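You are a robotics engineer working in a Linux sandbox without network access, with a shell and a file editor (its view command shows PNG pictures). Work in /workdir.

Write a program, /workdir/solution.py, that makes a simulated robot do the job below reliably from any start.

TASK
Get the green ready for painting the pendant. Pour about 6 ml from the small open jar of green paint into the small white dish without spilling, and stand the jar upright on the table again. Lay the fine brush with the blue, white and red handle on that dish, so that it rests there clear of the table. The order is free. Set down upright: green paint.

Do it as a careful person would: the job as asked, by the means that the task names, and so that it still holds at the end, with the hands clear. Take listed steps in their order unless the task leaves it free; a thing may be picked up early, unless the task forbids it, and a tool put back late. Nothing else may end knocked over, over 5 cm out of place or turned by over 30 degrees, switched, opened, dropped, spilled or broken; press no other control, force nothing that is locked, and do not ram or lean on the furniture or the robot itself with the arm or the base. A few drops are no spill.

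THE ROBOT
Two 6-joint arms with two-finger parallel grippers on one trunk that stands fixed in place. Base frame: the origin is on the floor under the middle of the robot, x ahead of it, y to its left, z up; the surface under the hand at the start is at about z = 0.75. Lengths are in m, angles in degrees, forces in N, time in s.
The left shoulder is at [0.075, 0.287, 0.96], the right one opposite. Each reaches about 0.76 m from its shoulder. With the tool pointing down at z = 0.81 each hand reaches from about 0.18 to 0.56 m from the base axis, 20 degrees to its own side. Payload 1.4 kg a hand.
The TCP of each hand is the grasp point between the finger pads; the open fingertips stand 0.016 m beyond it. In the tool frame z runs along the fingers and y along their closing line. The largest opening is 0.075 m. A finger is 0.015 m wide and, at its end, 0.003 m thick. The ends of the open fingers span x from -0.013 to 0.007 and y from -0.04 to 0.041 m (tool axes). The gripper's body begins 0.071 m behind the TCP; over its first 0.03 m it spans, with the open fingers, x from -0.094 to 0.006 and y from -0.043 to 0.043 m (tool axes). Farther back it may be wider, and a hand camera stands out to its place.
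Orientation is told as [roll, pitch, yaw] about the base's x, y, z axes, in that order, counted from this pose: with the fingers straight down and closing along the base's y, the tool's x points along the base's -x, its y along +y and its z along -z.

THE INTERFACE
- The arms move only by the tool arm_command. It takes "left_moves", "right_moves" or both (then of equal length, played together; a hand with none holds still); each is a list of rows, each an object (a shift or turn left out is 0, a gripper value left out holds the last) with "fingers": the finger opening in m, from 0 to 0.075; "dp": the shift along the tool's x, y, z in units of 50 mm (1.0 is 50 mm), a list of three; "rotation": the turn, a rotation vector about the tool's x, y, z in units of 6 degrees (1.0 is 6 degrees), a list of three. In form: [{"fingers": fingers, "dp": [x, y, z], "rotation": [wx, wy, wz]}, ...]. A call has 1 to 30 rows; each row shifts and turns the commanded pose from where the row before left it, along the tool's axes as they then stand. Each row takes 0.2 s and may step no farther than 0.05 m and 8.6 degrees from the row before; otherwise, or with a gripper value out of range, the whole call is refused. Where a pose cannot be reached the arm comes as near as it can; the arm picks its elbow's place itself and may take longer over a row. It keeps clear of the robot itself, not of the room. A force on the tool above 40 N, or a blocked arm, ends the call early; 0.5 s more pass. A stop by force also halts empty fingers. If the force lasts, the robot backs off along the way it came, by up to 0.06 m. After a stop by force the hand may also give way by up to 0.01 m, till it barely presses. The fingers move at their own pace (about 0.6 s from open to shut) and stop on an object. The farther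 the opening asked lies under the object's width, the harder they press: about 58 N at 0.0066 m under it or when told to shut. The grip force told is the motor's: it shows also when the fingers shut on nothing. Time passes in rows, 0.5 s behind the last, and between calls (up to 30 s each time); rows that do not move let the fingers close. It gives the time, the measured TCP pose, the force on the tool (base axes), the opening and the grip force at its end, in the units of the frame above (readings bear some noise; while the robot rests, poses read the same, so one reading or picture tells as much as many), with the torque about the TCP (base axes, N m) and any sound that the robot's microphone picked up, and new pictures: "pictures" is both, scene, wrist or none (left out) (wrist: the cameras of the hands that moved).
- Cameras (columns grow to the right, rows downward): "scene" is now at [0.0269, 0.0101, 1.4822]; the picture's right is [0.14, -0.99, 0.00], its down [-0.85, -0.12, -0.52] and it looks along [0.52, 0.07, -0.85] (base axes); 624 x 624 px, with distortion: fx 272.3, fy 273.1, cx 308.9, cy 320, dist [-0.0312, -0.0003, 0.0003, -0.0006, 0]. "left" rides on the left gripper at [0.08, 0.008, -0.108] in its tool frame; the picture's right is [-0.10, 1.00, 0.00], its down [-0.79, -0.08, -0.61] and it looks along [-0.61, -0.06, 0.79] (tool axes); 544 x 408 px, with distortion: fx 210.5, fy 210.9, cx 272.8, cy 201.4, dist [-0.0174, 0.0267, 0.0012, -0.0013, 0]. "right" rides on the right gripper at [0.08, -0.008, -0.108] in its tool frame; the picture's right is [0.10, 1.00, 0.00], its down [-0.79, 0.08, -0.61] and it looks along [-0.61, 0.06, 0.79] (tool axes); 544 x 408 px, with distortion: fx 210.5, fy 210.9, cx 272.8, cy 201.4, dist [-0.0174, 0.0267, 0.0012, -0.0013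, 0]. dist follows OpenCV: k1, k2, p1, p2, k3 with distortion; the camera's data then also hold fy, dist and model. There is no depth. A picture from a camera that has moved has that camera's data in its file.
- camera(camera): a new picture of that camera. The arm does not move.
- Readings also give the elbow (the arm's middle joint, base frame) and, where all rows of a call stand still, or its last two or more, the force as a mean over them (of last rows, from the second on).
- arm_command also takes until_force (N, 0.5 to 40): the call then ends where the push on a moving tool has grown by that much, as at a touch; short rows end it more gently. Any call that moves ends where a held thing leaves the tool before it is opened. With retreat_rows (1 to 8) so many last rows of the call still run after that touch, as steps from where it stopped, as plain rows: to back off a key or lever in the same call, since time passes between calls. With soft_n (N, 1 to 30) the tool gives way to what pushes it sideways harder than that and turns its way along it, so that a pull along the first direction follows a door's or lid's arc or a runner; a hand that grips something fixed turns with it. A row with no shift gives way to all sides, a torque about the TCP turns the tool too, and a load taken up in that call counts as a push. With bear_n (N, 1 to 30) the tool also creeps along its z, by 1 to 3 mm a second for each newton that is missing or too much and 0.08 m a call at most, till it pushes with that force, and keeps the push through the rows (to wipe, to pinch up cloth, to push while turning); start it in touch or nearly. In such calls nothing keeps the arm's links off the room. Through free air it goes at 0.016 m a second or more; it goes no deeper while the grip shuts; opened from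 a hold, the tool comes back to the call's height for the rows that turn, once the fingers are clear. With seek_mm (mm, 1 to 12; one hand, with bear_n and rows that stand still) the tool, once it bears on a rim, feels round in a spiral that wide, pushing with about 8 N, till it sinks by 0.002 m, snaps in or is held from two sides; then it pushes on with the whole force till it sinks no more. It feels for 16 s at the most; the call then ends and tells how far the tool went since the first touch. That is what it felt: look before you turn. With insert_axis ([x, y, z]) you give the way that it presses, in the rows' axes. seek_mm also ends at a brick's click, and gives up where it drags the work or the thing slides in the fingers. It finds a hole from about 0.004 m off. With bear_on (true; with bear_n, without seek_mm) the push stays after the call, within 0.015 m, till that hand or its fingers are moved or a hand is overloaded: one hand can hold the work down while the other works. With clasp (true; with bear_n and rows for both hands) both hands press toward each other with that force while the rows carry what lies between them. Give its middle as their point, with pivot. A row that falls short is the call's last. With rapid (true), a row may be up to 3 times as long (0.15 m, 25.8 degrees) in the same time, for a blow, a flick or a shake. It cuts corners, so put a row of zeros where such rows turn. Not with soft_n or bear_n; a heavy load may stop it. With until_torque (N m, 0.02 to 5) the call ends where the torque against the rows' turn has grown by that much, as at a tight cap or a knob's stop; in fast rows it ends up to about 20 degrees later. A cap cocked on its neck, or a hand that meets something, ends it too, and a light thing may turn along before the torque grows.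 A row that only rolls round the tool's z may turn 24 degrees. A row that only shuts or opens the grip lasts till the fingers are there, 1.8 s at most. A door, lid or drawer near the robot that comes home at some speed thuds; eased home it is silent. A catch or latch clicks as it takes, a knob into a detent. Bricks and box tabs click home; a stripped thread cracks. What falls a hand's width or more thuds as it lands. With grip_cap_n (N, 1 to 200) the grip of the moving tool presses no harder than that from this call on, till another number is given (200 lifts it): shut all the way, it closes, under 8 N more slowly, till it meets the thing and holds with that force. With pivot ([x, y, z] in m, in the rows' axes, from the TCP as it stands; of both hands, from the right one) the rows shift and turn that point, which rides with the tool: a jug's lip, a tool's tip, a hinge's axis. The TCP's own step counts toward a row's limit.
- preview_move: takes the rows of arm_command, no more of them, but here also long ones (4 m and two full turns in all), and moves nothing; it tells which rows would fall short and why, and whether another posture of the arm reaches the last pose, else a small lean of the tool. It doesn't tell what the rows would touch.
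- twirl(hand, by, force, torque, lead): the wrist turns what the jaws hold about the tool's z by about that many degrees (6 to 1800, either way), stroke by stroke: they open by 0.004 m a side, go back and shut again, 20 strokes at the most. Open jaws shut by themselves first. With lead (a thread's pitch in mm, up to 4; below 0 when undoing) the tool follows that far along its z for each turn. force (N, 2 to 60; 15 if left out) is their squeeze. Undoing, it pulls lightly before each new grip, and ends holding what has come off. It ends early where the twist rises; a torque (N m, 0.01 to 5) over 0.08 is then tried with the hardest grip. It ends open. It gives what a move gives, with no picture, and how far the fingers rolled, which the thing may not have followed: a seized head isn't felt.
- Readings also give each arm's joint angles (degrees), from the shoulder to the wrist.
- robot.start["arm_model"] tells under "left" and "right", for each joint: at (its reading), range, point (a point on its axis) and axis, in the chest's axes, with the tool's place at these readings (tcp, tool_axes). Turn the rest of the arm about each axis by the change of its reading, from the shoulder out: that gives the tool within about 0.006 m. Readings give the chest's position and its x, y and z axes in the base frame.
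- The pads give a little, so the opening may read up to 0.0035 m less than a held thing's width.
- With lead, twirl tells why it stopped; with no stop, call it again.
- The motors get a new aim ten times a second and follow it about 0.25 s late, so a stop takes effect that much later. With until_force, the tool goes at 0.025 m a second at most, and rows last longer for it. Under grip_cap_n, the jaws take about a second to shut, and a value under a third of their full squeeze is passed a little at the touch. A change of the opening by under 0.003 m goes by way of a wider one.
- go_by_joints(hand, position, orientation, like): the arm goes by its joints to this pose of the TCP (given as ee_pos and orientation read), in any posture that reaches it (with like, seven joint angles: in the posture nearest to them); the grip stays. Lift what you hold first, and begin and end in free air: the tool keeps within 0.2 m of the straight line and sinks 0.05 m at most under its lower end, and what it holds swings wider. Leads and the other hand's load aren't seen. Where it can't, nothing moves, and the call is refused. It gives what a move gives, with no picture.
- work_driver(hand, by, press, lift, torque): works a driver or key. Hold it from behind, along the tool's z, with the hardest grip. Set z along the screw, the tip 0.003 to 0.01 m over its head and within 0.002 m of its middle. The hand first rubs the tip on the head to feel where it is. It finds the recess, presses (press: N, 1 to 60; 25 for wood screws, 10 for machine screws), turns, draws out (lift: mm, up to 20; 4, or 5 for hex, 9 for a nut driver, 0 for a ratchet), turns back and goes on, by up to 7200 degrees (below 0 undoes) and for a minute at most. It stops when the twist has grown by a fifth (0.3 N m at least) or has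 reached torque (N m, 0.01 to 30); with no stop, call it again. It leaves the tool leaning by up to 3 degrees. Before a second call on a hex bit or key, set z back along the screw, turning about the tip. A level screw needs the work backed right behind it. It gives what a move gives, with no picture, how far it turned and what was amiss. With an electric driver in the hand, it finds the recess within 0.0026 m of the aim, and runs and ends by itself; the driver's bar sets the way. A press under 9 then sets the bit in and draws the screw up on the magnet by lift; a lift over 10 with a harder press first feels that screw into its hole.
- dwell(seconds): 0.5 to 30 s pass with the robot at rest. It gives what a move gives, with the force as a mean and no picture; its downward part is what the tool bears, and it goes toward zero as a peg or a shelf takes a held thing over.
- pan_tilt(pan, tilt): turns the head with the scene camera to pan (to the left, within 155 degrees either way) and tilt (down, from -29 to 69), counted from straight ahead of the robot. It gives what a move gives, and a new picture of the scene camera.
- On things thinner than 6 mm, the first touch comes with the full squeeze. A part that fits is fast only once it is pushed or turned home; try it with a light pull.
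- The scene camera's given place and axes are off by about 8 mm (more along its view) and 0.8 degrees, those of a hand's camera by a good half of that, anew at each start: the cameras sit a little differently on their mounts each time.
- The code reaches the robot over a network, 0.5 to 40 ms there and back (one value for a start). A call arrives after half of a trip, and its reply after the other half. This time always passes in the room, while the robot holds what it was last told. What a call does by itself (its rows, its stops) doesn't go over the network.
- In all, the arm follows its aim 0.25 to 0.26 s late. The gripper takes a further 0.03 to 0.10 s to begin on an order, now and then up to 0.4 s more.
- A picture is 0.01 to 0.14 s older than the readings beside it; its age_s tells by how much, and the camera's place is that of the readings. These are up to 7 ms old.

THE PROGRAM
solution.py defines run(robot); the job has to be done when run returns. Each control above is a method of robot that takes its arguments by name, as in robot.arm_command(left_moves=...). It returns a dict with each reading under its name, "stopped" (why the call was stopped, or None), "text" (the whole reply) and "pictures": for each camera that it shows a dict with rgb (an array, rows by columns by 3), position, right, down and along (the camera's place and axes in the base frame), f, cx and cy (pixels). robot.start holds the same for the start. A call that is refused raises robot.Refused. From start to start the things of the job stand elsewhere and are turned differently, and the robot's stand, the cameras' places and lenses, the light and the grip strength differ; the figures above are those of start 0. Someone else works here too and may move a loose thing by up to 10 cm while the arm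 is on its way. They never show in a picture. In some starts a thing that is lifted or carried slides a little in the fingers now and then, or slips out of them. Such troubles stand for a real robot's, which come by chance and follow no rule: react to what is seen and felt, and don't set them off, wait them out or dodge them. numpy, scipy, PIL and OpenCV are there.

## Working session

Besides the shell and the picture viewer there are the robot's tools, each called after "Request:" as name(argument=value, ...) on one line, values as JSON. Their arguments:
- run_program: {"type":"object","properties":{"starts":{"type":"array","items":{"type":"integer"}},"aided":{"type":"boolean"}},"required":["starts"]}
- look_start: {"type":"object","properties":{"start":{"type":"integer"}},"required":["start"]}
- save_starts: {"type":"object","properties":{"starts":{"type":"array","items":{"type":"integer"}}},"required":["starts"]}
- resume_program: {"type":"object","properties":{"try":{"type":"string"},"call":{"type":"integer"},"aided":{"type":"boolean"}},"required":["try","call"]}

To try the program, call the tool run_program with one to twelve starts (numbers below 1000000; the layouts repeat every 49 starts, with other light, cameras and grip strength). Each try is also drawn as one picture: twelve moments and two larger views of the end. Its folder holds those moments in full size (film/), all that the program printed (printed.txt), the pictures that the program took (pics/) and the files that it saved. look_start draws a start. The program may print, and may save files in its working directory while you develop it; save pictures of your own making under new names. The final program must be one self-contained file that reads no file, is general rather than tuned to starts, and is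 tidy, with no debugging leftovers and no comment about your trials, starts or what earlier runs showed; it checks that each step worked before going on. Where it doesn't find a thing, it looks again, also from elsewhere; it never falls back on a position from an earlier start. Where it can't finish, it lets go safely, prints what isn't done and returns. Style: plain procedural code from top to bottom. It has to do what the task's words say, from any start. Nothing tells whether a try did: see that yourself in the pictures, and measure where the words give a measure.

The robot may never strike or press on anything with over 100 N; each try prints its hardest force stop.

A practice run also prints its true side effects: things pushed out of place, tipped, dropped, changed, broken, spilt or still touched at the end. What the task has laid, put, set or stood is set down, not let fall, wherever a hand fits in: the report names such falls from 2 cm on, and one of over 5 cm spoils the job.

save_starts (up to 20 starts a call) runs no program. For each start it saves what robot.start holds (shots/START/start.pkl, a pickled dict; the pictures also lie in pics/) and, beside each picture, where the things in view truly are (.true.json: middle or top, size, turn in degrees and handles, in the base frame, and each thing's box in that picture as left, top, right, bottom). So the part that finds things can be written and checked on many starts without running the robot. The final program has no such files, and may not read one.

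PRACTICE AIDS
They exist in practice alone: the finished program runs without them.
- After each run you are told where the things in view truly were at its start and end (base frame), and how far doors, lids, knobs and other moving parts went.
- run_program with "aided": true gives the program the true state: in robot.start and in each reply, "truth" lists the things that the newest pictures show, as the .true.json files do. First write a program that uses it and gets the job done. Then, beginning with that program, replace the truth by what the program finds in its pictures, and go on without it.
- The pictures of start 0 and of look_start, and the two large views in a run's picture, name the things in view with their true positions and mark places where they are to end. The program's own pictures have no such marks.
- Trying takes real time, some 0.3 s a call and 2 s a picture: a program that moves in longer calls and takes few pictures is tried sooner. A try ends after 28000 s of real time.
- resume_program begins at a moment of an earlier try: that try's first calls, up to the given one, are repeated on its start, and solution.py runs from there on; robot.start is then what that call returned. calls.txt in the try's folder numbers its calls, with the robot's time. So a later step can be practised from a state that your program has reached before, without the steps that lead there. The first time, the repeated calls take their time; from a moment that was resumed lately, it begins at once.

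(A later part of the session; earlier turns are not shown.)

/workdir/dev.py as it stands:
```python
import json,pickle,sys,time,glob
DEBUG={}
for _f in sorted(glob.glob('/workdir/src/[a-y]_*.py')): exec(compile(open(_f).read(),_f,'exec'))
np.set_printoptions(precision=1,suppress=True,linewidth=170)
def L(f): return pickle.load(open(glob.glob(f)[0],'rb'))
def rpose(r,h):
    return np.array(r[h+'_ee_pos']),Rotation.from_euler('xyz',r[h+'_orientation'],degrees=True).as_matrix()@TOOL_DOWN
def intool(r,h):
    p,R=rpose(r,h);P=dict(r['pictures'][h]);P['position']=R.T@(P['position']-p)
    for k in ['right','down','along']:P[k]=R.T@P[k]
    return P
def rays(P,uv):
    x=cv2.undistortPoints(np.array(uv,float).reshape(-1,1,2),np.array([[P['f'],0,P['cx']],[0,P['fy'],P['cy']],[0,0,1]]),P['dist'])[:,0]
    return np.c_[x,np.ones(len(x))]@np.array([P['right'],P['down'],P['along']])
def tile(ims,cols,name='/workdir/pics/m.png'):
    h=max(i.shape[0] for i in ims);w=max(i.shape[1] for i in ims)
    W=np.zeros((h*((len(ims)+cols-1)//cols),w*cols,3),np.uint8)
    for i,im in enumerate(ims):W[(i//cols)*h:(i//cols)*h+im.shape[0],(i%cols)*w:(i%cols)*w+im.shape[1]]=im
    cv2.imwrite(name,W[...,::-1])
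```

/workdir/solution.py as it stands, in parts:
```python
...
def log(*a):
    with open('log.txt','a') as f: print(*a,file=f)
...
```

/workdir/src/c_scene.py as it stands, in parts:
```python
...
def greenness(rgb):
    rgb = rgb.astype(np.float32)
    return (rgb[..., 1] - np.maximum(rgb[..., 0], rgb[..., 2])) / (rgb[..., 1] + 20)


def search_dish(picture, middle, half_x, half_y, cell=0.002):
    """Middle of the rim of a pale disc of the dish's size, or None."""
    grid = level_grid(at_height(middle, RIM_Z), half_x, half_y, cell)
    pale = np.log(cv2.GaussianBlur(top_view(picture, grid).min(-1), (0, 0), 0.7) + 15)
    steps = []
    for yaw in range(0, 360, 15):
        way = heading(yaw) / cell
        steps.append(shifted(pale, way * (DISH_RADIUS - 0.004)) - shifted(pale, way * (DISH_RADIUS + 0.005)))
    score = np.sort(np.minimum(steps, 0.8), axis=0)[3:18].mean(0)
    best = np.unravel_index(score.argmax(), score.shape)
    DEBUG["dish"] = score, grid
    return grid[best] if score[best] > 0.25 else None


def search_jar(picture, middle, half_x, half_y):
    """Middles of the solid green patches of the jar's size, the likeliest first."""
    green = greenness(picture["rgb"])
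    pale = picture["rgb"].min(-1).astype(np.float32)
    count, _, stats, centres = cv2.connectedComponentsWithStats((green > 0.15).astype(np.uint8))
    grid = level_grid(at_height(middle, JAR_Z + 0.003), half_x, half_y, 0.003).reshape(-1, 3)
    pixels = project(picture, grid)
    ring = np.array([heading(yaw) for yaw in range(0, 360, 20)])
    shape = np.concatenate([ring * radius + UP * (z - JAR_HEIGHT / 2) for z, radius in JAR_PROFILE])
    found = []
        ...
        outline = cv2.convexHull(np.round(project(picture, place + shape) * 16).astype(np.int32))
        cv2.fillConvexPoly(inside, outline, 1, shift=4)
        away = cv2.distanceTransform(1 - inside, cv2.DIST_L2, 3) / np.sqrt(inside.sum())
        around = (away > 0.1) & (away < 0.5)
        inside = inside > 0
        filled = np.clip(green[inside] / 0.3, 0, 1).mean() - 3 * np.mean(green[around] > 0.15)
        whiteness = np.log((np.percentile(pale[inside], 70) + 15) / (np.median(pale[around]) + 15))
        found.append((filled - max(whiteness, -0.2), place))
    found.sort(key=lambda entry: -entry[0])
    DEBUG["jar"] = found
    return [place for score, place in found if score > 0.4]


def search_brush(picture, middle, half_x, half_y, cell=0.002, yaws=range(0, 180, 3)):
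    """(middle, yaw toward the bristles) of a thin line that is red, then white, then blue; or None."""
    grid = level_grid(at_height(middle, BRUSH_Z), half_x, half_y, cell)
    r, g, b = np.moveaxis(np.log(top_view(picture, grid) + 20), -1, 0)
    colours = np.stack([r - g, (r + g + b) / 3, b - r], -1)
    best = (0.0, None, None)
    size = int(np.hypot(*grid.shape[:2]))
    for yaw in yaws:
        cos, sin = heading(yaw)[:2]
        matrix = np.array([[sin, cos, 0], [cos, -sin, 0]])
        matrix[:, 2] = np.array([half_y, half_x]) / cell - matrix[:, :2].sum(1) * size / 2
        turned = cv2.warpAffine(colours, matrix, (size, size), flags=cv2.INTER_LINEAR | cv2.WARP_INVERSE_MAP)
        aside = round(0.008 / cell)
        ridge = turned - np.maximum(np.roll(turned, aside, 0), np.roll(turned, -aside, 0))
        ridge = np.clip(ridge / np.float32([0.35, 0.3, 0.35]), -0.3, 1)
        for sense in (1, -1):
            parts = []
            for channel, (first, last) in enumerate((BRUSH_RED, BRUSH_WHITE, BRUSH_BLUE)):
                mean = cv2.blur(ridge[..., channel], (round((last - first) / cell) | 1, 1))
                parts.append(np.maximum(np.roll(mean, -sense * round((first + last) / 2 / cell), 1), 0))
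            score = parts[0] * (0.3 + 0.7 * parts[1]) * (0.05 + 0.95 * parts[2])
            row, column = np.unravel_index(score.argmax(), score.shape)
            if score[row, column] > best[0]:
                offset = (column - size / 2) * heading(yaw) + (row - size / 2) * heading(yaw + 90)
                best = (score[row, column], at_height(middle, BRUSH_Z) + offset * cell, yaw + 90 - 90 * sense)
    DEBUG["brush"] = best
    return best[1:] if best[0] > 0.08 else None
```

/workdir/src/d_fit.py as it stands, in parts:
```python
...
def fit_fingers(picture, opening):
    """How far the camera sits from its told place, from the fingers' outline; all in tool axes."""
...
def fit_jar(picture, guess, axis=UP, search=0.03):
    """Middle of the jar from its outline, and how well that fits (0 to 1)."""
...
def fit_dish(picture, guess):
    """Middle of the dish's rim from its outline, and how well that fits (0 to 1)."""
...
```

View /workdir/pics/m.png

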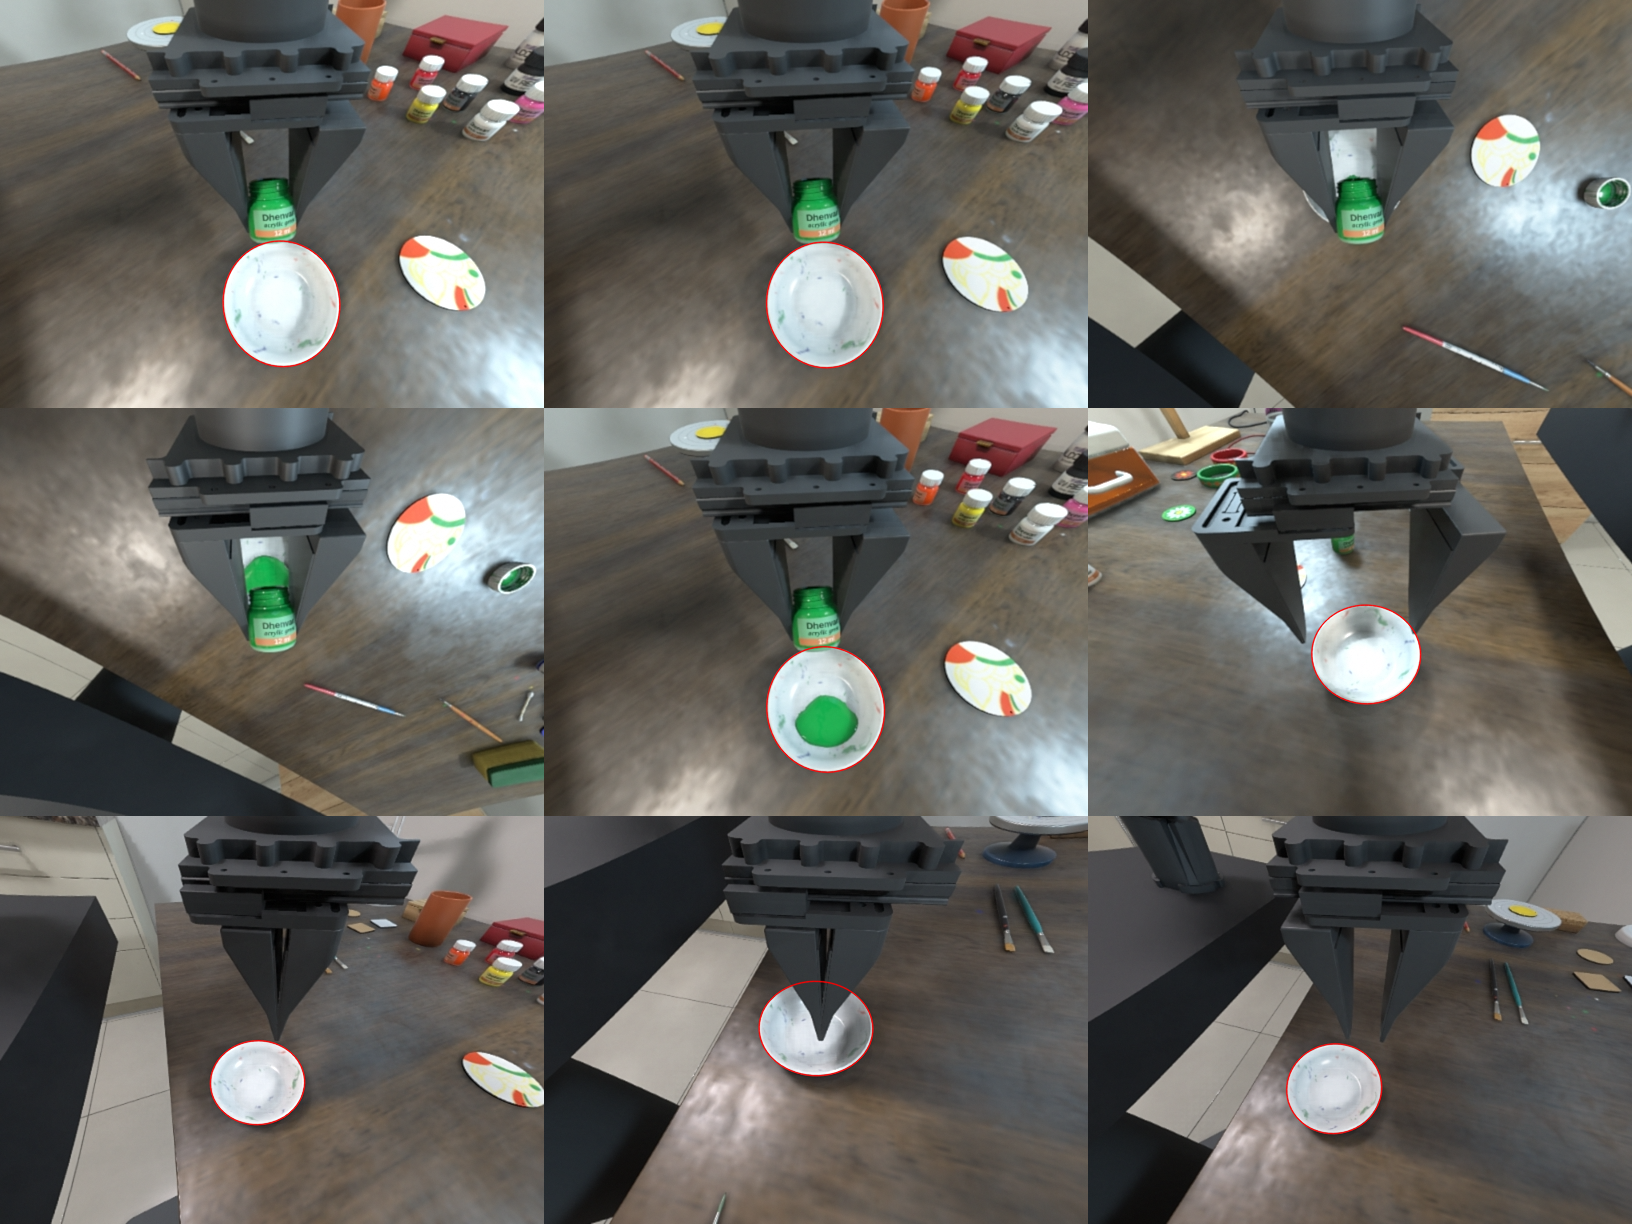

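```bash
cd /workdir; mkdir -p old; cp -r src old/src0
cat > src/a_head.py <<'E'
"""Pour about 6 ml of green paint into the dish, stand the jar up again, lay the fine brush on the dish.

The head camera finds the things roughly; the hands' cameras then guide every grip and release.
Lengths are in m, angles in degrees. A pose is [x, y, z, yaw, lean, roll]: the fingers lean from
straight down toward the yaw, and the roll tips them sideways.
"""
from types import SimpleNamespace

import cv2
import numpy as np
from scipy import ndimage
from scipy.optimize import minimize
from scipy.spatial.transform import Rotation

UP = np.array([0.0, 0.0, 1.0])
TRIES = 6

# The things of the job.
TABLE_Z = 0.75
WORK_MIDDLE, WORK_HALF = np.array([0.47, 0.0, TABLE_Z]), (0.4, 0.5)
DISH_RADIUS = 0.0435
RIM_Z = TABLE_Z + 0.026
JAR_HEIGHT = 0.037
JAR_Z = TABLE_Z + JAR_HEIGHT / 2
JAR_LIP = np.array([0.012, 0.0, JAR_HEIGHT / 2])
JAR_PROFILE = ((0.0, 0.0135), (0.002, 0.0148), (0.023, 0.0148), (0.029, 0.012), (0.037, 0.012))  # height, radius
BRUSH_RADIUS = 0.0025
BRUSH_Z = TABLE_Z + BRUSH_RADIUS
BRUSH_BANDS = ((-0.092, -0.040), (-0.032, 0.025), (0.034, 0.066))  # red, white, blue; from the middle

# The paint is thick: how much leaves the jar depends on how far it is tilted, not on for how long.
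POUR_TILT = 108.0

# The hands; points are in tool axes.
SIDE = {"left": 1, "right": -1}
TOOL_DOWN = np.diag([-1.0, 1.0, -1.0])
FINGER_TIP = np.array([0.0, 0.0, 0.016])
FINGER_CORNER = np.array([0.0065, 0.0, 0.016])
BODY_CORNER = np.array([-0.094, 0.0, -0.071])
CAMERA = np.array([0.08, 0.0, -0.108])
CAMERA_RADIUS = 0.022
WRIST = np.array([-0.044, 0.0, -0.166])
FINGER_OUTLINE = ((-0.032, 0.0007, -0.02), (-0.0075, 0.0007, 0.016), (0.0065, 0.0007, 0.016),
                  (0.0065, 0.0028, 0.016), (0.0065, 0.0075, -0.011), (0.0065, 0.0196, -0.04))  # y from the pad
TRAVEL_Z = TABLE_Z + 0.11
TOUCH_STEP = 0.003
E
cat > src/b_geom.py <<'E'


# ---------------------------------------------------------------- geometry

def unit(vector):
    return np.asarray(vector, float) / np.linalg.norm(vector)


def heading(yaw):
    return np.array([np.cos(np.radians(yaw)), np.sin(np.radians(yaw)), 0.0])


def yaw_of(vector):
    return float(np.degrees(np.arctan2(vector[1], vector[0])))


def wrap(angle):
    return (angle + 180.0) % 360.0 - 180.0


def gap(a, b):
    """Distance between points as seen from above."""
    return np.hypot(a[..., 0] - b[..., 0], a[..., 1] - b[..., 1])


def at_height(point, z):
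    return np.array([point[0], point[1], z, *point[3:]])


def axes_of(pose):
    return Rotation.from_euler("xyz", [pose[5], -pose[4], pose[3]], degrees=True).as_matrix() @ TOOL_DOWN


def from_tool(pose, point):
    return pose[:3] + axes_of(pose) @ point


def to_tool(pose, point):
    return axes_of(pose).T @ (point - pose[:3])


def moved(pose, shift):
    return pose + np.array([*shift, 0, 0, 0])


def backed(pose, distance):
    return moved(pose, -distance * axes_of(pose)[:, 2])


def pose_with(point, place, yaw, lean=0.0, roll=0.0):
    """The pose that has a point of the tool at a place."""
    pose = np.array([*place, yaw, lean, roll])
    return moved(pose, -axes_of(pose) @ point)


def project(picture, points):
    """Pixels (column, row) of points."""
    axes = np.array([picture["right"], picture["down"], picture["along"]])
    local = (np.asarray(points, float) - picture["position"]) @ axes.T
    depth = np.maximum(local[..., 2], 1e-3)
    x, y = np.clip(local[..., 0] / depth, -2, 2), np.clip(local[..., 1] / depth, -2, 2)
    k1, k2, p1, p2, k3 = picture.get("dist", np.zeros(5))
    r2 = x * x + y * y
    radial = 1 + r2 * (k1 + r2 * (k2 + r2 * k3))
    u = x * radial + 2 * p1 * x * y + p2 * (r2 + 2 * x * x)
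    v = y * radial + 2 * p2 * x * y + p1 * (r2 + 2 * y * y)
    return np.stack([picture["f"] * u + picture["cx"], picture.get("fy", picture["f"]) * v + picture["cy"]], -1)


def sample(image, pixels):
    """Image values at a two-dimensional array of pixels."""
    return cv2.remap(image, pixels.astype(np.float32), None, cv2.INTER_LINEAR, borderMode=cv2.BORDER_REPLICATE)


def level_grid(middle, half, cell):
    """Points of a level plane: rows run along x, columns along y."""
    x, y = np.meshgrid(np.arange(-half[0], half[0], cell), np.arange(-half[1], half[1], cell), indexing="ij")
    return np.stack([x, y, 0 * x], -1) + middle


def top_view(picture, grid):
    return sample(picture["rgb"].astype(np.float32), project(picture, grid))


def shifted(image, offset):
    """The image read at an offset of (rows, columns)."""
    matrix = np.float32([[1, 0, -offset[1]], [0, 1, -offset[0]]])
    return cv2.warpAffine(image, matrix, image.shape[1::-1], borderMode=cv2.BORDER_REPLICATE)
E
python - <<'E'
s=open('/workdir/src/c_scene.py').read()
s='\n'+s.rstrip('\n')+'\n'
s=s.replace('middle, half_x, half_y, cell=0.002):\n    """Middle of the rim','middle, half, cell=0.002):\n    """Middle of the rim').replace('half_x, half_y','half').replace('np.array([half_y, half_x])','np.array(half[::-1])')
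s=s.replace('score[best] > 0.25','score[best] > 0.5').replace('(BRUSH_RED, BRUSH_WHITE, BRUSH_BLUE)','BRUSH_BANDS')
s=s.replace('''"""Middles of the solid green patches of the jar's size, the likeliest first."""''','''"""Middle of the green patch that is most like the standing jar, or None."""''')
s=s.replace('''    found.sort(key=lambda entry: -entry[0])
    DEBUG["jar"] = found
    return [place for score, place in found if score > 0.4]''','''    DEBUG["jar"] = found
    score, place = max(found, key=lambda entry: entry[0], default=(0, None))
    LOG("search_jar", score, place)
    return place if score > 0.55 else None''')
s=s.replace('''    DEBUG["dish"] = score, grid\n''','''    DEBUG["dish"] = score, grid\n    LOG("search_dish", score[best], grid[best])\n''')
s=s.replace('''    DEBUG["brush"] = best\n''','''    DEBUG["brush"] = best\n    LOG("search_brush", *best)\n''')
s=s.replace('level_grid(at_height(middle, BRUSH_Z), half','level_grid(middle, half').replace('at_height(middle, BRUSH_Z) + offset','middle + offset')
s+='''

def free_room(picture, grid, jar):
    """For each point of the table, the distance to the nearest thing other than the jar."""
    cell = gap(grid[0, 0], grid[0, 1])
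    view = top_view(picture, grid).astype(np.uint8)
    bare = cv2.medianBlur(view, round(0.16 / cell) | 1)
    free = np.abs(np.log((view + 20.0) / (bare + 20.0))).max(-1) < 0.35
    sight = jar - picture["position"]
    free |= gap(grid, jar + sight * (TABLE_Z - jar[2]) / sight[2]) < 0.04
    return ndimage.distance_transform_edt(free) * cell
'''
open('/workdir/src/c_scene.py','w').write(s)
s=open('/workdir/src/d_fit.py').read()
s='\n'+s.rstrip('\n')+'\n'
s+='''

def paint_area(picture, dish):
    """Area (mm2) of the green pool in the dish."""
    floor = dish - UP * (RIM_Z - TABLE_Z - 0.006)
    grid = level_grid(floor, (DISH_RADIUS, DISH_RADIUS), 0.0005)
    green = (greenness(top_view(picture, grid)) > 0.25) & (gap(grid, floor) < DISH_RADIUS - 0.003)
    return ndimage.binary_opening(green, iterations=3).sum() * 0.25
'''
open('/workdir/src/d_fit.py','w').write(s)
E
cat > src/e_move.py <<'E'


# ---------------------------------------------------------------- moving

class Setback(Exception):
    """A step did not work; the scene has to be looked at afresh."""


def measured(job, hand):
    roll, pitch, yaw = job.reading[hand + "_orientation"]
    return np.array([*job.reading[hand + "_ee_pos"], yaw, -pitch, roll])


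def shoulder(job, hand):
    return np.array(job.robot.start["arm_model"][hand]["point"][0]) + job.robot.start["chest position"]


def outward(job, hand, point):
    """Yaw from a shoulder toward a point."""
    return yaw_of(point[:3] - shoulder(job, hand))


def swing(job, hand, goal):
    """Poses that lead to a goal round the shoulder, so that they stay within reach."""
    centre = shoulder(job, hand)
    ends = []
    for pose in (job.command[hand], goal):
        out = outward(job, hand, pose)
        ends.append([out, gap(pose, centre), pose[2], wrap(pose[3] - out), pose[4], pose[5]])
    count = int(np.max(np.abs(np.subtract(*ends)) / [15, 0.1, 0.1, 30, 30, 30])) + 1
    return [np.array([*at_height(centre + heading(out) * radius, z), out + twist, lean, roll])
            for out, radius, z, twist, lean, roll in np.linspace(*ends, count + 1)[1:]]


def rows_through(job, hand, poses, stride, turn):
    """Rows that lead the commanded pose through poses, by at most a stride and a turn each."""
    rows = []
    for pose, goal in zip([job.command[hand], *poses], poses):
        shift = to_tool(pose, goal[:3])
        rotation = Rotation.from_matrix(axes_of(pose).T @ axes_of(goal)).as_rotvec()
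        count = int(max(np.linalg.norm(shift) / stride, np.degrees(np.linalg.norm(rotation)) / turn)) + 1
        for index in range(count):
            step = Rotation.from_rotvec(-rotation * index / count).apply(shift) / count
            rows.append({"dp": (step / 0.05).tolist(), "rotation": (np.degrees(rotation) / count / 6).tolist()})
    return rows


def in_reach(job, hand, poses, spare=0.01):
    """Whether an arm can go through poses, with some length to spare."""
    poses = [moved(pose, spare * heading(outward(job, hand, pose))) for pose in poses]
    rows = rows_through(job, hand, swing(job, hand, poses[0]) + poses[1:], 1.0, 180)
    return "every row is in reach" in job.robot.preview_move(**{hand + "_moves": rows})["text"]


def move(job, hand, poses, stride=0.01, turn=5.0):
    """Lead a tool through poses; tell whether it got there."""
    rows = rows_through(job, hand, poses, stride, turn)
    for first in range(0, len(rows), 30):
        job.reading = job.robot.arm_command(**{hand + "_moves": rows[first:first + 30]})
        if job.reading["stopped"] or "out of reach" in job.reading["text"]:
            job.command[hand] = measured(job, hand)
            return False
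    job.command[hand] = poses[-1]
    return True


def swing_to(job, hand, pose, stride=0.03):
    for _ in range(2):
        if move(job, hand, swing(job, hand, pose), stride, 7):
            return
    raise Setback(f"the {hand} arm did not get where it was sent")


def nudge(job, hand, shift):
    return move(job, hand, [moved(job.command[hand], shift)])


def set_fingers(job, hand, opening, **options):
    job.reading = job.robot.arm_command(**{hand + "_moves": [{"fingers": opening}] * 3}, **options)
    return job.reading[hand + "_width"]


def lower_to_touch(job, hand, depth):
    """Lower a tool in small steps till it stops following; tell whether it met something."""
    heights = [measured(job, hand)[2]]
    for _ in range(round(depth / TOUCH_STEP)):
        nudge(job, hand, -TOUCH_STEP * UP)
        heights.append(measured(job, hand)[2])
        stalled = len(heights) > 2 and heights[-3] - heights[-1] < 0.7 * TOUCH_STEP
        if job.reading["stopped"] or (stalled and job.reading[hand + "_ft_force"][2] > 5):
            return True
    return False


def hand_picture(job, hand):
    picture = dict(job.robot.camera(camera=hand)["pictures"][hand])
    picture["position"] = picture["position"] + axes_of(measured(job, hand)) @ job.camera_shift[hand]
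    return picture


def park(job, hand):
    """Raise a hand and swing it aside, out of the head camera's view of the work."""
    rest = np.array([0.34, 0.44 * SIDE[hand], TABLE_Z + 0.27, 0, 50, 0])
    pose = job.command[hand]
    if np.linalg.norm(pose[:3] - rest[:3]) > 0.005:
        if pose[2] < TRAVEL_Z:
            move(job, hand, [at_height(backed(pose, 0.04), TRAVEL_Z)], 0.02)
        swing_to(job, hand, rest, 0.04)


def calibrate_camera(job, hand):
    """Find where a hand's camera sits on its mount, from the open fingers in its picture."""
    pose = measured(job, hand)
    picture = hand_picture(job, hand)
    picture["position"] = to_tool(pose, picture["position"])
    for key in ("right", "down", "along"):
        picture[key] = axes_of(pose).T @ picture[key]
    shift, quality = fit_fingers(picture, job.reading[hand + "_width"])
    LOG("camera", hand, shift, quality)
    if quality > 0.3 and np.linalg.norm(shift) < 0.02:
        job.camera_shift[hand] = shift


# ---------------------------------------------------------------- looking over the table

def views(job):
    """Pictures of the table, first from the head and then from the hands."""
    for pan, tilt in ((0, 60), (20, 50), (-20, 69)):
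        job.reading = job.robot.pan_tilt(pan=pan, tilt=tilt)
        yield job.reading["pictures"]["scene"]
    for hand, side in SIDE.items():
        swing_to(job, hand, np.array([0.42, 0.08 * side, TABLE_Z + 0.25, 0, 20, 0]))
        picture = hand_picture(job, hand)
        park(job, hand)
        yield picture


def survey(job, *needed):
    """Clear the view and find the dish, the jar, the brush and the free parts of the table."""
    for hand in SIDE:
        park(job, hand)
    searches = {"dish": search_dish, "jar": search_jar, "brush": search_brush}
    job.seen = dict.fromkeys(searches)
    for picture in views(job):
        for name, search in searches.items():
            if job.seen[name] is None:
                job.seen[name] = search(picture, WORK_MIDDLE, WORK_HALF)
                if name == "jar" and job.seen[name] is not None:
                    job.room = free_room(picture, job.grid, job.seen[name])
        if all(job.seen[name] is not None for name in needed):
            return
    raise Setback("cannot find the " + " or the ".join(name for name in needed if job.seen[name] is None))


def room_at(job, point):
    return job.room.flat[gap(job.grid, point).argmin()]
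E
cat > src/f_jar.py <<'E'


# ---------------------------------------------------------------- taking the jar and standing it up

def jar_grip(jar, yaw, lean):
    """The pose that holds the jar as low down as the camera under the hand allows."""
    foot = jar - UP * JAR_HEIGHT / 2
    pose = pose_with(FINGER_CORNER, foot + 0.007 * UP + 0.002 * heading(yaw), yaw, lean)
    return moved(pose, UP * max(0, foot[2] + CAMERA_RADIUS + 0.005 - from_tool(pose, CAMERA)[2]))


def crowding(job, pose):
    """How badly the fingers and the camera crowd other things at a pose near the table."""
    tips = [from_tool(pose, FINGER_TIP + [0, side * 0.033, 0]) for side in (1, -1)]
    cost = sum(max(0, 0.02 - room_at(job, tip)) for tip in tips) * 60
    for distance in (0, 0.03):
        camera = from_tool(backed(pose, distance), CAMERA)
        if camera[2] - CAMERA_RADIUS < RIM_Z + 0.012:
            cost += max(0, 0.03 - room_at(job, camera)) * 10
            cost += max(0, DISH_RADIUS + 0.055 - gap(camera, job.seen["dish"])) * 300
    return cost


def choose_grip(job, hand, jar, leans, spare):
    """(yaw, lean) of the least crowded grip on the jar that is in reach, or None."""
    out = outward(job, hand, jar)
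    grips = [(out + twist, lean) for lean in leans if in_reach(job, hand, [jar_grip(jar, out, lean)], spare)
             for twist in (0, 15, -15, 30, -30, 45, -45)]
    costs = [crowding(job, jar_grip(jar, yaw, lean)) + abs(yaw - out) / 100 + abs(lean - 43) / 30 for yaw, lean in grips]
    for cost, grip in sorted(zip(costs, grips)):
        if cost < 6 and in_reach(job, hand, [jar_grip(jar, *grip)], spare):
            LOG("grip", hand, grip[0] - out, grip[1], cost)
            return grip
    return None


def look_at_jar(job, hand, guess, search):
    jar, quality = fit_jar(hand_picture(job, hand), guess, UP, search)
    LOG("fit_jar", jar, quality, "truth", TRUTH("green paint jar"))
    if quality < 0.55 or abs(jar[2] - JAR_Z) > 0.03:
        raise Setback("the jar is not standing where it was expected")
    return jar


def look_at_held_jar(job):
    """Check that the jar is still in the fingers, and measure where it sits in them."""
    held = job.held
    pose = measured(job, held.hand)
    if job.reading[held.hand + "_width"] < 0.017:
        job.held = None
        raise Setback("the jar has left the fingers")
    picture = hand_picture(job, held.hand)
    jar, quality = fit_jar(picture, from_tool(pose, held.middle), axes_of(pose) @ held.axis, 0.012)
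    LOG("held jar", to_tool(pose, jar), quality, "truth", TRUTH("green paint jar"))
    if quality > 0.5:
        held.middle = to_tool(pose, jar)
    return picture


def take_jar(job, hand, yaw, lean):
    """Close in on the jar, looking at it after each move, then grip and lift it."""
    jar = job.seen["jar"]
    set_fingers(job, hand, 0.065)
    swing_to(job, hand, at_height(backed(jar_grip(jar, yaw, lean), 0.11), TRAVEL_Z - 0.01))
    jar = look_at_jar(job, hand, jar, 0.036)
    move(job, hand, [backed(jar_grip(jar, yaw, lean), 0.04)])
    jar = look_at_jar(job, hand, jar, 0.015)
    for _ in range(4):
        nudge(job, hand, (jar_grip(jar, yaw, lean) - measured(job, hand))[:3])
        jar = look_at_jar(job, hand, jar, 0.009)
        miss = np.linalg.norm((jar_grip(jar, yaw, lean) - measured(job, hand))[:3])
        LOG("miss", (jar_grip(jar, yaw, lean) - measured(job, hand))[:3])
        if miss < 0.003:
            break
    if miss > 0.008:
        raise Setback("the fingers did not get round the jar")
    width = set_fingers(job, hand, 0.0, grip_cap_n=30)
    if not 0.018 < width < 0.034:
        raise Setback("the fingers did not close on the jar")
    pose = measured(job, hand)
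    job.held = SimpleNamespace(name="jar", hand=hand, lean=pose[4], axis=axes_of(pose).T @ UP,
                               middle=to_tool(pose, jar) * [1, 0, 1])
    nudge(job, hand, 0.05 * UP - 0.01 * heading(yaw))
    look_at_held_jar(job)


def standing_pose(job, hands):
    """The pose that stands the held jar on a free spot near its old place, in easy reach of some hands."""
    held, grid, seen = job.held, job.grid, job.seen
    cost = gap(grid, seen["jar"]) + 10 * np.maximum(0, 0.05 - job.room)
    cost += 5 * np.maximum(0, 0.14 - gap(grid, seen["dish"]))
    cost += 10 * np.maximum(0, min(seen["jar"][0], seen["dish"][0]) - grid[..., 0])
    for hand in hands:
        cost += 5 * np.maximum(0, gap(grid, shoulder(job, hand)) - 0.5 - 0.003 * min(held.lean, 40 * len(SIDE) / len(hands)))
    for _ in range(12):
        spot = at_height(grid.reshape(-1, 3)[cost.argmin()], JAR_Z)
        for twist in (0, 20, -20, 40, -40):
            pose = pose_with(held.middle, spot, outward(job, held.hand, spot) + twist, held.lean)
            if crowding(job, pose) < 1 and in_reach(job, held.hand, [pose]):
                LOG("stand at", spot, twist, cost.min(), room_at(job, spot))
                return pose
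        cost[gap(grid, spot) < 0.025] = np.inf
    return pose_with(held.middle, seen["jar"], outward(job, held.hand, seen["jar"]), held.lean)


def stand_jar(job, hands):
    """Set the held jar down, let go, draw back and see that it stands."""
    held, hand = job.held, job.held.hand
    pose = standing_pose(job, hands)
    swing_to(job, hand, moved(pose, 0.05 * UP), 0.02)
    look_at_held_jar(job)
    move(job, hand, [pose_with(held.middle, at_height(from_tool(pose, held.middle), JAR_Z + 0.012), *pose[3:])])
    if not lower_to_touch(job, hand, 0.045):
        raise Setback("the jar did not meet the table")
    nudge(job, hand, TOUCH_STEP * UP)
    jar = from_tool(measured(job, hand), held.middle)
    set_fingers(job, hand, 0.06)
    job.held = None
    move(job, hand, [backed(job.command[hand], 0.06)])
    look_at_jar(job, hand, jar, 0.015)


# ---------------------------------------------------------------- pouring

def pouring_pose(job, held, dish, way, tilt):
    """The pose that holds the jar tilted forward, its lip over the dish.

    The jar tips across the arm's plane, where the wrist has the range for it. A way is the roll of
    the wrist and how far short of the dish the jar stays while no paint can run yet.
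    """
    wrist_roll, short = way
    out = outward(job, held.hand, dish)
    lean = held.lean - tilt
    lip = held.middle + axes_of([0, 0, 0, 0, held.lean, 0]).T @ JAR_LIP
    place = dish + UP * np.interp(tilt, [0, 45, 70], [0.065, 0.06, 0.035]) - heading(out) * np.interp(tilt, [50, 72], [short, 0])
    ahead = from_tool(pose_with(lip, np.zeros(3), 0, lean), WRIST)[0]
    twist = yaw_of(heading(wrist_roll) * [np.cos(np.radians(lean)), 1, 0])
    twist += np.degrees(np.arcsin(np.clip(ahead * heading(twist)[1] / gap(place, shoulder(job, held.hand)), -1, 1)))
    pose = pose_with(lip, place, out + twist, lean)
    return moved(pose, UP * max(0, dish[2] + 0.005 - from_tool(pose, BODY_CORNER)[2]))


def watching_pose(job, held, dish, way):
    """A pose from which the hand's camera sees the dish past the jar."""
    pose = pouring_pose(job, held, dish, way, 30)
    return moved(pose, 0.02 * UP + 0.03 * heading(pose[3]))


def choose_way(job, held, dish):
    """A way of pouring that is in reach, the hand toward the table's near edge if it can be; or None."""
    for wrist_roll, short in ((100, 0), (110, 0.025), (113, 0.055), (85, 0)):
        for sense in (-SIDE[held.hand], SIDE[held.hand]):
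            way = (sense * wrist_roll, short)
            path = [pouring_pose(job, held, dish, way, tilt) for tilt in np.linspace(30, POUR_TILT + 6, 9)]
            if in_reach(job, held.hand, [pouring_pose(job, held, dish, way, 0), watching_pose(job, held, dish, way), *path]):
                LOG("way", held.hand, way)
                return way
    return None


def look_at_dish(picture, guess):
    rough = search_dish(picture, guess, (0.14, 0.14))
    dish, quality = fit_dish(picture, guess if rough is None else rough)
    LOG("fit_dish", dish, quality, np.degrees(DEBUG["slope"]), "truth", TRUTH("mixing dish"))
    if quality < 0.5 or abs(dish[2] - RIM_Z) > 0.03:
        raise Setback("the dish is not where it was expected")
    return dish


def tilt_jar(job, dish, way, first, last, turn):
    tilts = np.linspace(first, last, int(abs(last - first) / 10) + 2)
    return move(job, job.held.hand, [pouring_pose(job, job.held, dish, way, tilt) for tilt in tilts], 0.01, turn)


def pour(job):
    """Carry the held jar over the dish, pour, and see how much has come out."""
    held, hand, dish = job.held, job.held.hand, job.seen["dish"]
    for _ in range(3):
        way = choose_way(job, held, dish)
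        if way is None:
            raise Setback(f"the {hand} arm cannot pour where the dish stands")
        swing_to(job, hand, pouring_pose(job, held, dish, way, 0), 0.02)
        swing_to(job, hand, watching_pose(job, held, dish, way), 0.02)
        dish, expected = look_at_dish(look_at_held_jar(job), dish), dish
        if gap(dish, expected) < 0.04:
            break
    job.seen["dish"] = dish
    job.poured = True
    tilt_jar(job, dish, way, 40, 70, 5)
    tilt_jar(job, dish, way, 70, POUR_TILT, 2)
    job.reading = job.robot.dwell(seconds=5)
    LOG("POUR", held.lean, held.lean - measured(job, hand)[4], hand_picture(job, hand) and TRUTH("green paint jar"), TRUTH("mixing dish"))
    tilt_jar(job, dish, way, POUR_TILT, 40, 5)
    job.reading = job.robot.dwell(seconds=3)
    move(job, hand, [watching_pose(job, held, dish, way)])
    picture = look_at_held_jar(job)
    area = paint_area(picture, look_at_dish(picture, dish))
    LOG("AREA", area)
    move(job, hand, [pouring_pose(job, held, dish, way, 0)])


def do_paint(job):
    survey(job, "jar", "dish")
    if job.poured:
        return
    jar, dish = job.seen["jar"], job.seen["dish"]
    pourers = []
    for hand in sorted(SIDE, key=lambda hand: gap(dish, shoulder(job, hand))):
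        held = SimpleNamespace(hand=hand, lean=45, middle=to_tool(jar_grip(jar, 0, 45), jar))
        if choose_way(job, held, dish):
            pourers.append(hand)
            grip = choose_grip(job, hand, jar, (35, 43, 48, 52), 0.008)
            if grip:
                break
    else:
        if not pourers:
            raise Setback("no arm can pour where the dish stands")
        hand = min(SIDE, key=lambda hand: gap(jar, shoulder(job, hand)))
        grip = choose_grip(job, hand, jar, (35, 43, 48, 52, 55), 0.008) or choose_grip(job, hand, jar, (55, 58, 61), 0)
        if grip is None:
            raise Setback("no arm reaches the jar")
        take_jar(job, hand, *grip)
        stand_jar(job, (hand, pourers[0]))
        survey(job, "jar", "dish")
        hand = pourers[0]
        grip = choose_grip(job, hand, job.seen["jar"], (35, 43, 48, 52), 0.008)
        if grip is None:
            raise Setback("the pouring arm does not reach the jar")
    take_jar(job, hand, *grip)
    pour(job)
    stand_jar(job, (hand,))
E
cat > src/g_brush.py <<'E'


# ---------------------------------------------------------------- the brush

def laying_pose(job, hand, dish, twist_taken):
    """A pose in reach that lays the brush across the dish, turned as little as may be; or None."""
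    out = outward(job, hand, dish)
    sense = 1 if twist_taken > 0 else -1
    for twist, roll in ((np.clip(twist_taken, -90, 90), 0), *((sense * 90, -sense * roll) for roll in range(0, 51, 10))):
        pose = pose_with(FINGER_TIP, dish, out + twist, 0, roll)
        if in_reach(job, hand, [moved(pose, 0.05 * UP), moved(pose, -0.01 * UP)], 0.02):
            LOG("lay", hand, twist, roll)
            return pose
    return None


def choose_brush_grip(job):
    """The hand and the yaw with which the brush can be taken from above and laid on the dish."""
    middle, bristles = job.seen["brush"]
    choices = []
    for hand in SIDE:
        for yaw in (bristles, bristles + 180):
            twist = wrap(yaw - outward(job, hand, middle))
            pose = pose_with(FINGER_TIP, middle, yaw)
            if abs(twist) < 110 and in_reach(job, hand, [moved(pose, 0.08 * UP), moved(pose, -0.015 * UP)], 0.015):
                laying = laying_pose(job, hand, job.seen["dish"], twist)
                if laying is not None:
                    choices.append((abs(laying[5]) + abs(twist) / 20, hand, yaw))
    if not choices:
        raise Setback("no arm reaches both the brush and the dish")
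    return min(choices)[1:]


def look_at_brush(picture, middle, yaw):
    """Middle of the brush, and that yaw along it which is nearest to the given one."""
    found = search_brush(picture, middle, (0.13, 0.13), 0.001, yaw + np.arange(-12, 12.1, 1.0))
    LOG("truth", TRUTH("fine paint brush"))
    if found is None:
        raise Setback("the brush is not where it was expected")
    return found[0], yaw + wrap(2 * (found[1] - yaw)) / 2


def holds_brush(job, hand):
    return 0.0015 < job.reading[hand + "_width"] < 0.009


def take_brush(job, hand, yaw):
    """Come down over the middle of the brush, feel for the table, grip and lift."""
    middle = job.seen["brush"][0]
    set_fingers(job, hand, 0.06)
    swing_to(job, hand, at_height(pose_with(FINGER_TIP, middle, yaw), TRAVEL_Z - 0.01))
    middle, yaw = look_at_brush(hand_picture(job, hand), middle, yaw)
    set_fingers(job, hand, 0.03)
    move(job, hand, [pose_with(FINGER_TIP, middle + 0.025 * UP, yaw)])
    middle, yaw = look_at_brush(hand_picture(job, hand), middle, yaw)
    goal = pose_with(FINGER_TIP, middle + 0.012 * UP, yaw)
    move(job, hand, [moved(goal, (job.command[hand] - measured(job, hand))[:3])])
    if not lower_to_touch(job, hand, 0.045):
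        raise Setback("the fingers did not meet the table")
    nudge(job, hand, TOUCH_STEP * UP)
    pose = measured(job, hand)
    middle, yaw = look_at_brush(hand_picture(job, hand), from_tool(pose, FINGER_TIP) + BRUSH_RADIUS * UP, yaw)
    LOG("brush in tool", to_tool(pose, middle), yaw - pose[3])
    set_fingers(job, hand, 0.0, grip_cap_n=30)
    if not holds_brush(job, hand):
        raise Setback("the fingers did not close on the brush")
    job.held = SimpleNamespace(name="brush", hand=hand, middle=to_tool(pose, middle) * [1, 0, 1], taken=pose)
    move(job, hand, [moved(pose, 0.06 * UP)])


def lay_brush(job):
    """Carry the held brush over the dish, lower it on to the rim and let go."""
    held, hand, dish = job.held, job.held.hand, job.seen["dish"]
    for _ in range(3):
        pose = laying_pose(job, hand, dish, wrap(held.taken[3] - outward(job, hand, held.taken)))
        if pose is None:
            raise Setback(f"the {hand} arm does not reach the dish")
        swing_to(job, hand, moved(pose, 0.045 * UP), 0.02)
        dish, expected = look_at_dish(hand_picture(job, hand), dish), dish
        if gap(dish, expected) < 0.03:
            break
    move(job, hand, [pose_with(held.middle, dish + 0.02 * UP, *pose[3:])])
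    dish = look_at_dish(hand_picture(job, hand), dish)
    LOG("truth", TRUTH("fine paint brush"))
    nudge(job, hand, dish + 0.01 * UP - from_tool(measured(job, hand), held.middle))
    if not holds_brush(job, hand):
        job.held = None
        raise Setback("the brush has left the fingers")
    if not lower_to_touch(job, hand, 0.03):
        raise Setback("the brush did not meet the rim")
    nudge(job, hand, TOUCH_STEP * UP)
    LOG("brush over rim", from_tool(measured(job, hand), held.middle) - dish)
    set_fingers(job, hand, 0.012)
    set_fingers(job, hand, 0.025)
    job.held = None
    move(job, hand, [backed(job.command[hand], 0.06)], 0.006)
    set_fingers(job, hand, 0.07)
    picture = hand_picture(job, hand)
    dish = look_at_dish(picture, dish)
    middle, yaw = look_at_brush(picture, dish + BRUSH_RADIUS * UP, pose[3])
    LOG("LAID", middle - dish)


def do_brush(job):
    survey(job, "brush", "dish")
    take_brush(job, *choose_brush_grip(job))
    lay_brush(job)
E
cat > src/h_run.py <<'E'


# ---------------------------------------------------------------- the job

def let_go(job):
    """Set down whatever is held, open the hands and take them clear."""
    if job.held and job.held.name == "jar":
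        stand_jar(job, (job.held.hand,))
    elif job.held:
        swing_to(job, job.held.hand, moved(job.held.taken, 0.06 * UP), 0.02)
        move(job, job.held.hand, [moved(job.held.taken, 0.01 * UP)])
        lower_to_touch(job, job.held.hand, 0.03)
        job.held = None
    for hand in SIDE:
        set_fingers(job, hand, min(job.reading[hand + "_width"] + 0.025, 0.07))
        park(job, hand)


def carry_out(job, step):
    """Try a step till it has worked; tell whether it has."""
    for attempt in range(TRIES):
        try:
            if attempt:
                let_go(job)
            step(job)
            return True
        except (Setback, job.robot.Refused) as trouble:
            print("Setback:", trouble)
    return False


def run(robot):
    job = SimpleNamespace(robot=robot, reading=robot.start, command={}, camera_shift={}, held=None, poured=False,
                          seen={}, grid=level_grid(WORK_MIDDLE, WORK_HALF, 0.003), room=None)
    for hand in SIDE:
        job.command[hand], job.camera_shift[hand] = measured(job, hand), np.zeros(3)
    for hand in SIDE:
        park(job, hand)
        calibrate_camera(job, hand)
    for name, step in (("pouring the paint", do_paint), ("laying the brush on the dish", do_brush)):
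        if not carry_out(job, step):
            print("Not done:", name)
    carry_out(job, let_go)
E
cat > harness.py <<'E'


# ======== development harness ========
import pickle as _pickle, builtins as _builtins, time as _time
DEBUG = {}
_S = {"n": 0, "truth": {}, "t0": _time.time()}
def _fmt(v):
    if isinstance(v, (float, np.floating)): return "%.4g" % v
    if isinstance(v, (np.ndarray, list, tuple)): return "[" + " ".join(_fmt(round(float(x), 4)) if isinstance(x, (float, int, np.number)) else _fmt(x) for x in v) + "]"
    return str(v)
def LOG(*a):
    with open("log.txt", "a") as f: f.write(" ".join(_fmt(x) for x in a) + "\n")
def print(*a):
    LOG("PRINT", *a); _builtins.print(*a)
def TRUTH(name):
    t = _S["truth"].get(name)
    return t and [t["centre"], t.get("yaw"), t.get("tilt")]
class _Wrap:
    def __init__(s, robot): s.r = robot; s.start = robot.start; s.Refused = robot.Refused; s.last = robot.start
    def __getattr__(s, name):
        def call(**kw):
            r = getattr(s.r, name)(**kw); _S["n"] += 1
            for t in r.get("truth") or []: _S["truth"][t["name"]] = t
            if "left_ee_pos" in r: s.last = r
            if name == "arm_command":
                h = "left" if "left_moves" in kw else "right"
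                ex = [l for l in r["text"].split("\n") if not l.startswith(("left_", "right_", "chest", "head", "clock", "stops so")) and "joints allow" not in l]
                LOG("   #%d t=%.1f" % (_S["n"], r["clock"]), h[0], len(kw[h + "_moves"]), r[h + "_ee_pos"], r[h + "_orientation"], "F", r[h + "_ft_force"], "w", r[h + "_width"], r[h + "_grasp_force"], *(["!!"] + ex if ex else []))
            if name == "preview_move": LOG("      pv", list(kw)[0][0], r["text"][:150])
            if r.get("pictures"):
                keep = {k: v for k, v in s.last.items() if k not in ("pictures", "arm_model")}
                keep.update(pictures=r["pictures"], truth=r.get("truth"))
                _pickle.dump(keep, open("c%03d_%s.pkl" % (_S["n"], list(r["pictures"])[0]), "wb"))
                LOG("   #%d picture" % _S["n"], list(r["pictures"])[0])
            return r
        return call
_run = run
def run(robot):
    w = _Wrap(robot)
    try: _run(w)
    except Exception:
        import traceback; print(traceback.format_exc()[-900:])
    LOG("END calls", _S["n"], "clock", w.last["clock"], "real", _time.time() - _S["t0"])
E
cat > build.py <<'E'
"""build.py [dev|final] [extra.py]: concatenates src/ into solution.py"""
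import sys,glob,re
s=''.join(open(f).read() for f in sorted(glob.glob('/workdir/src/[a-y]_*.py')))
if sys.argv[1]=='dev':
    for f in sys.argv[2:]: s+='\n'+open(f).read()
    s+=open('/workdir/harness.py').read()
else:
    s=''.join(l for l in s.splitlines(True) if not re.match(r'\s*(LOG\(|DEBUG\[)',l))
    assert 'LOG' not in s and 'DEBUG' not in s and 'TRUTH' not in s
compile(s,'solution.py','exec')
open('/workdir/solution.py','w').write(s);print(len(s.splitlines()),'lines')
E
sed -i 's/^DEBUG={}/DEBUG={}\ndef LOG(*a):pass\ndef TRUTH(n):pass/' dev.py
python build.py dev
```

```text
912 lines
```

Request:
run_program(starts=[0], aided=true)

```text
start 0: the program ran to its end; ended at 98 s after 84 calls; force stops 0; side effects: none; picture: runs/014_start0/film.png
truly, at the start (base frame, m): green paint jar middle [0.511, -0.175, 0.768], turned 130.0 degrees; mixing dish middle [0.468, 0.062, 0.763], turned -158.0 degrees; work table top [0.765, -0.05, 0.75], turned -90.0 degrees; fine paint brush middle [0.482, -0.114, 0.753], turned 180.0 degrees; wooden liner brush middle [0.515, -0.395, 0.753], turned 103.0 degrees; sponge middle [0.53, -0.55, 0.766]; cotton bud middle [0.585, -0.41, 0.752], turned 70.0 degrees; flat paint brush middle [0.505, 0.285, 0.754], turned -98.0 degrees; cotton bud middle [0.608, -0.435, 0.752], turned 81.0 degrees; half-painted pendant middle [0.55, -0.052, 0.751], turned -90.0 degrees; necklace middle [0.622, -0.512, 0.752], turned -90.0 degrees; resin brush middle [0.538, 0.285, 0.753], turned -94.0 degrees; blue paint jar lid middle [0.625, -0.325, 0.785], turned -80.0 degrees
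truly, at the end (base frame, m): green paint jar middle [0.474, -0.185, 0.768], turned 125.0 degrees; mixing dish middle [0.468, 0.062, 0.763], turned -158.0 degrees; work table top [0.765, -0.05, 0.75], turned -90.0 degrees; fine paint brush middle [0.482, -0.114, 0.753], turned 180.0 degrees; wooden liner brush middle [0.515, -0.395, 0.753], turned 103.0 degrees; pencil middle [0.48, 0.57, 0.754], turned -86.0 degrees; yellow pendant middle [0.58, 0.51, 0.805], turned -90.0 degrees; sponge middle [0.53, -0.55, 0.766]; banding wheel middle [0.58, 0.51, 0.798], turned to -0.0 degrees (shut 0.0, open 360.0); flat paint brush middle [0.505, 0.285, 0.754], turned -98.0 degrees; cotton bud middle [0.585, -0.41, 0.752], turned 70.0 degrees; banding wheel base middle [0.58, 0.51, 0.768], turned -90.0 degrees; resin brush middle [0.538, 0.285, 0.753], turned -94.0 degrees; cotton bud middle [0.608, -0.435, 0.752], turned 81.0 degrees; blue paint jar lid middle [0.625, -0.325, 0.785], turned -80.0 degrees; necklace middle [0.622, -0.512, 0.752], turned -90.0 degrees
truly, parts that move: banding wheel turns from 0 (shut) to 360 (open) degrees: -0 at the start, -0 to -0 on the way, -0 at the end
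Setback: no arm reaches both the brush and the dish
Setback: no arm reaches both the brush and the dish
Setback: no arm reaches both the brush and the dish
Setback: no arm reaches both the brush and the dish
Setback: no arm reaches both the brush and the dish
Setback: no arm reaches both the brush and the dish
Not done: laying the brush on the dish
```

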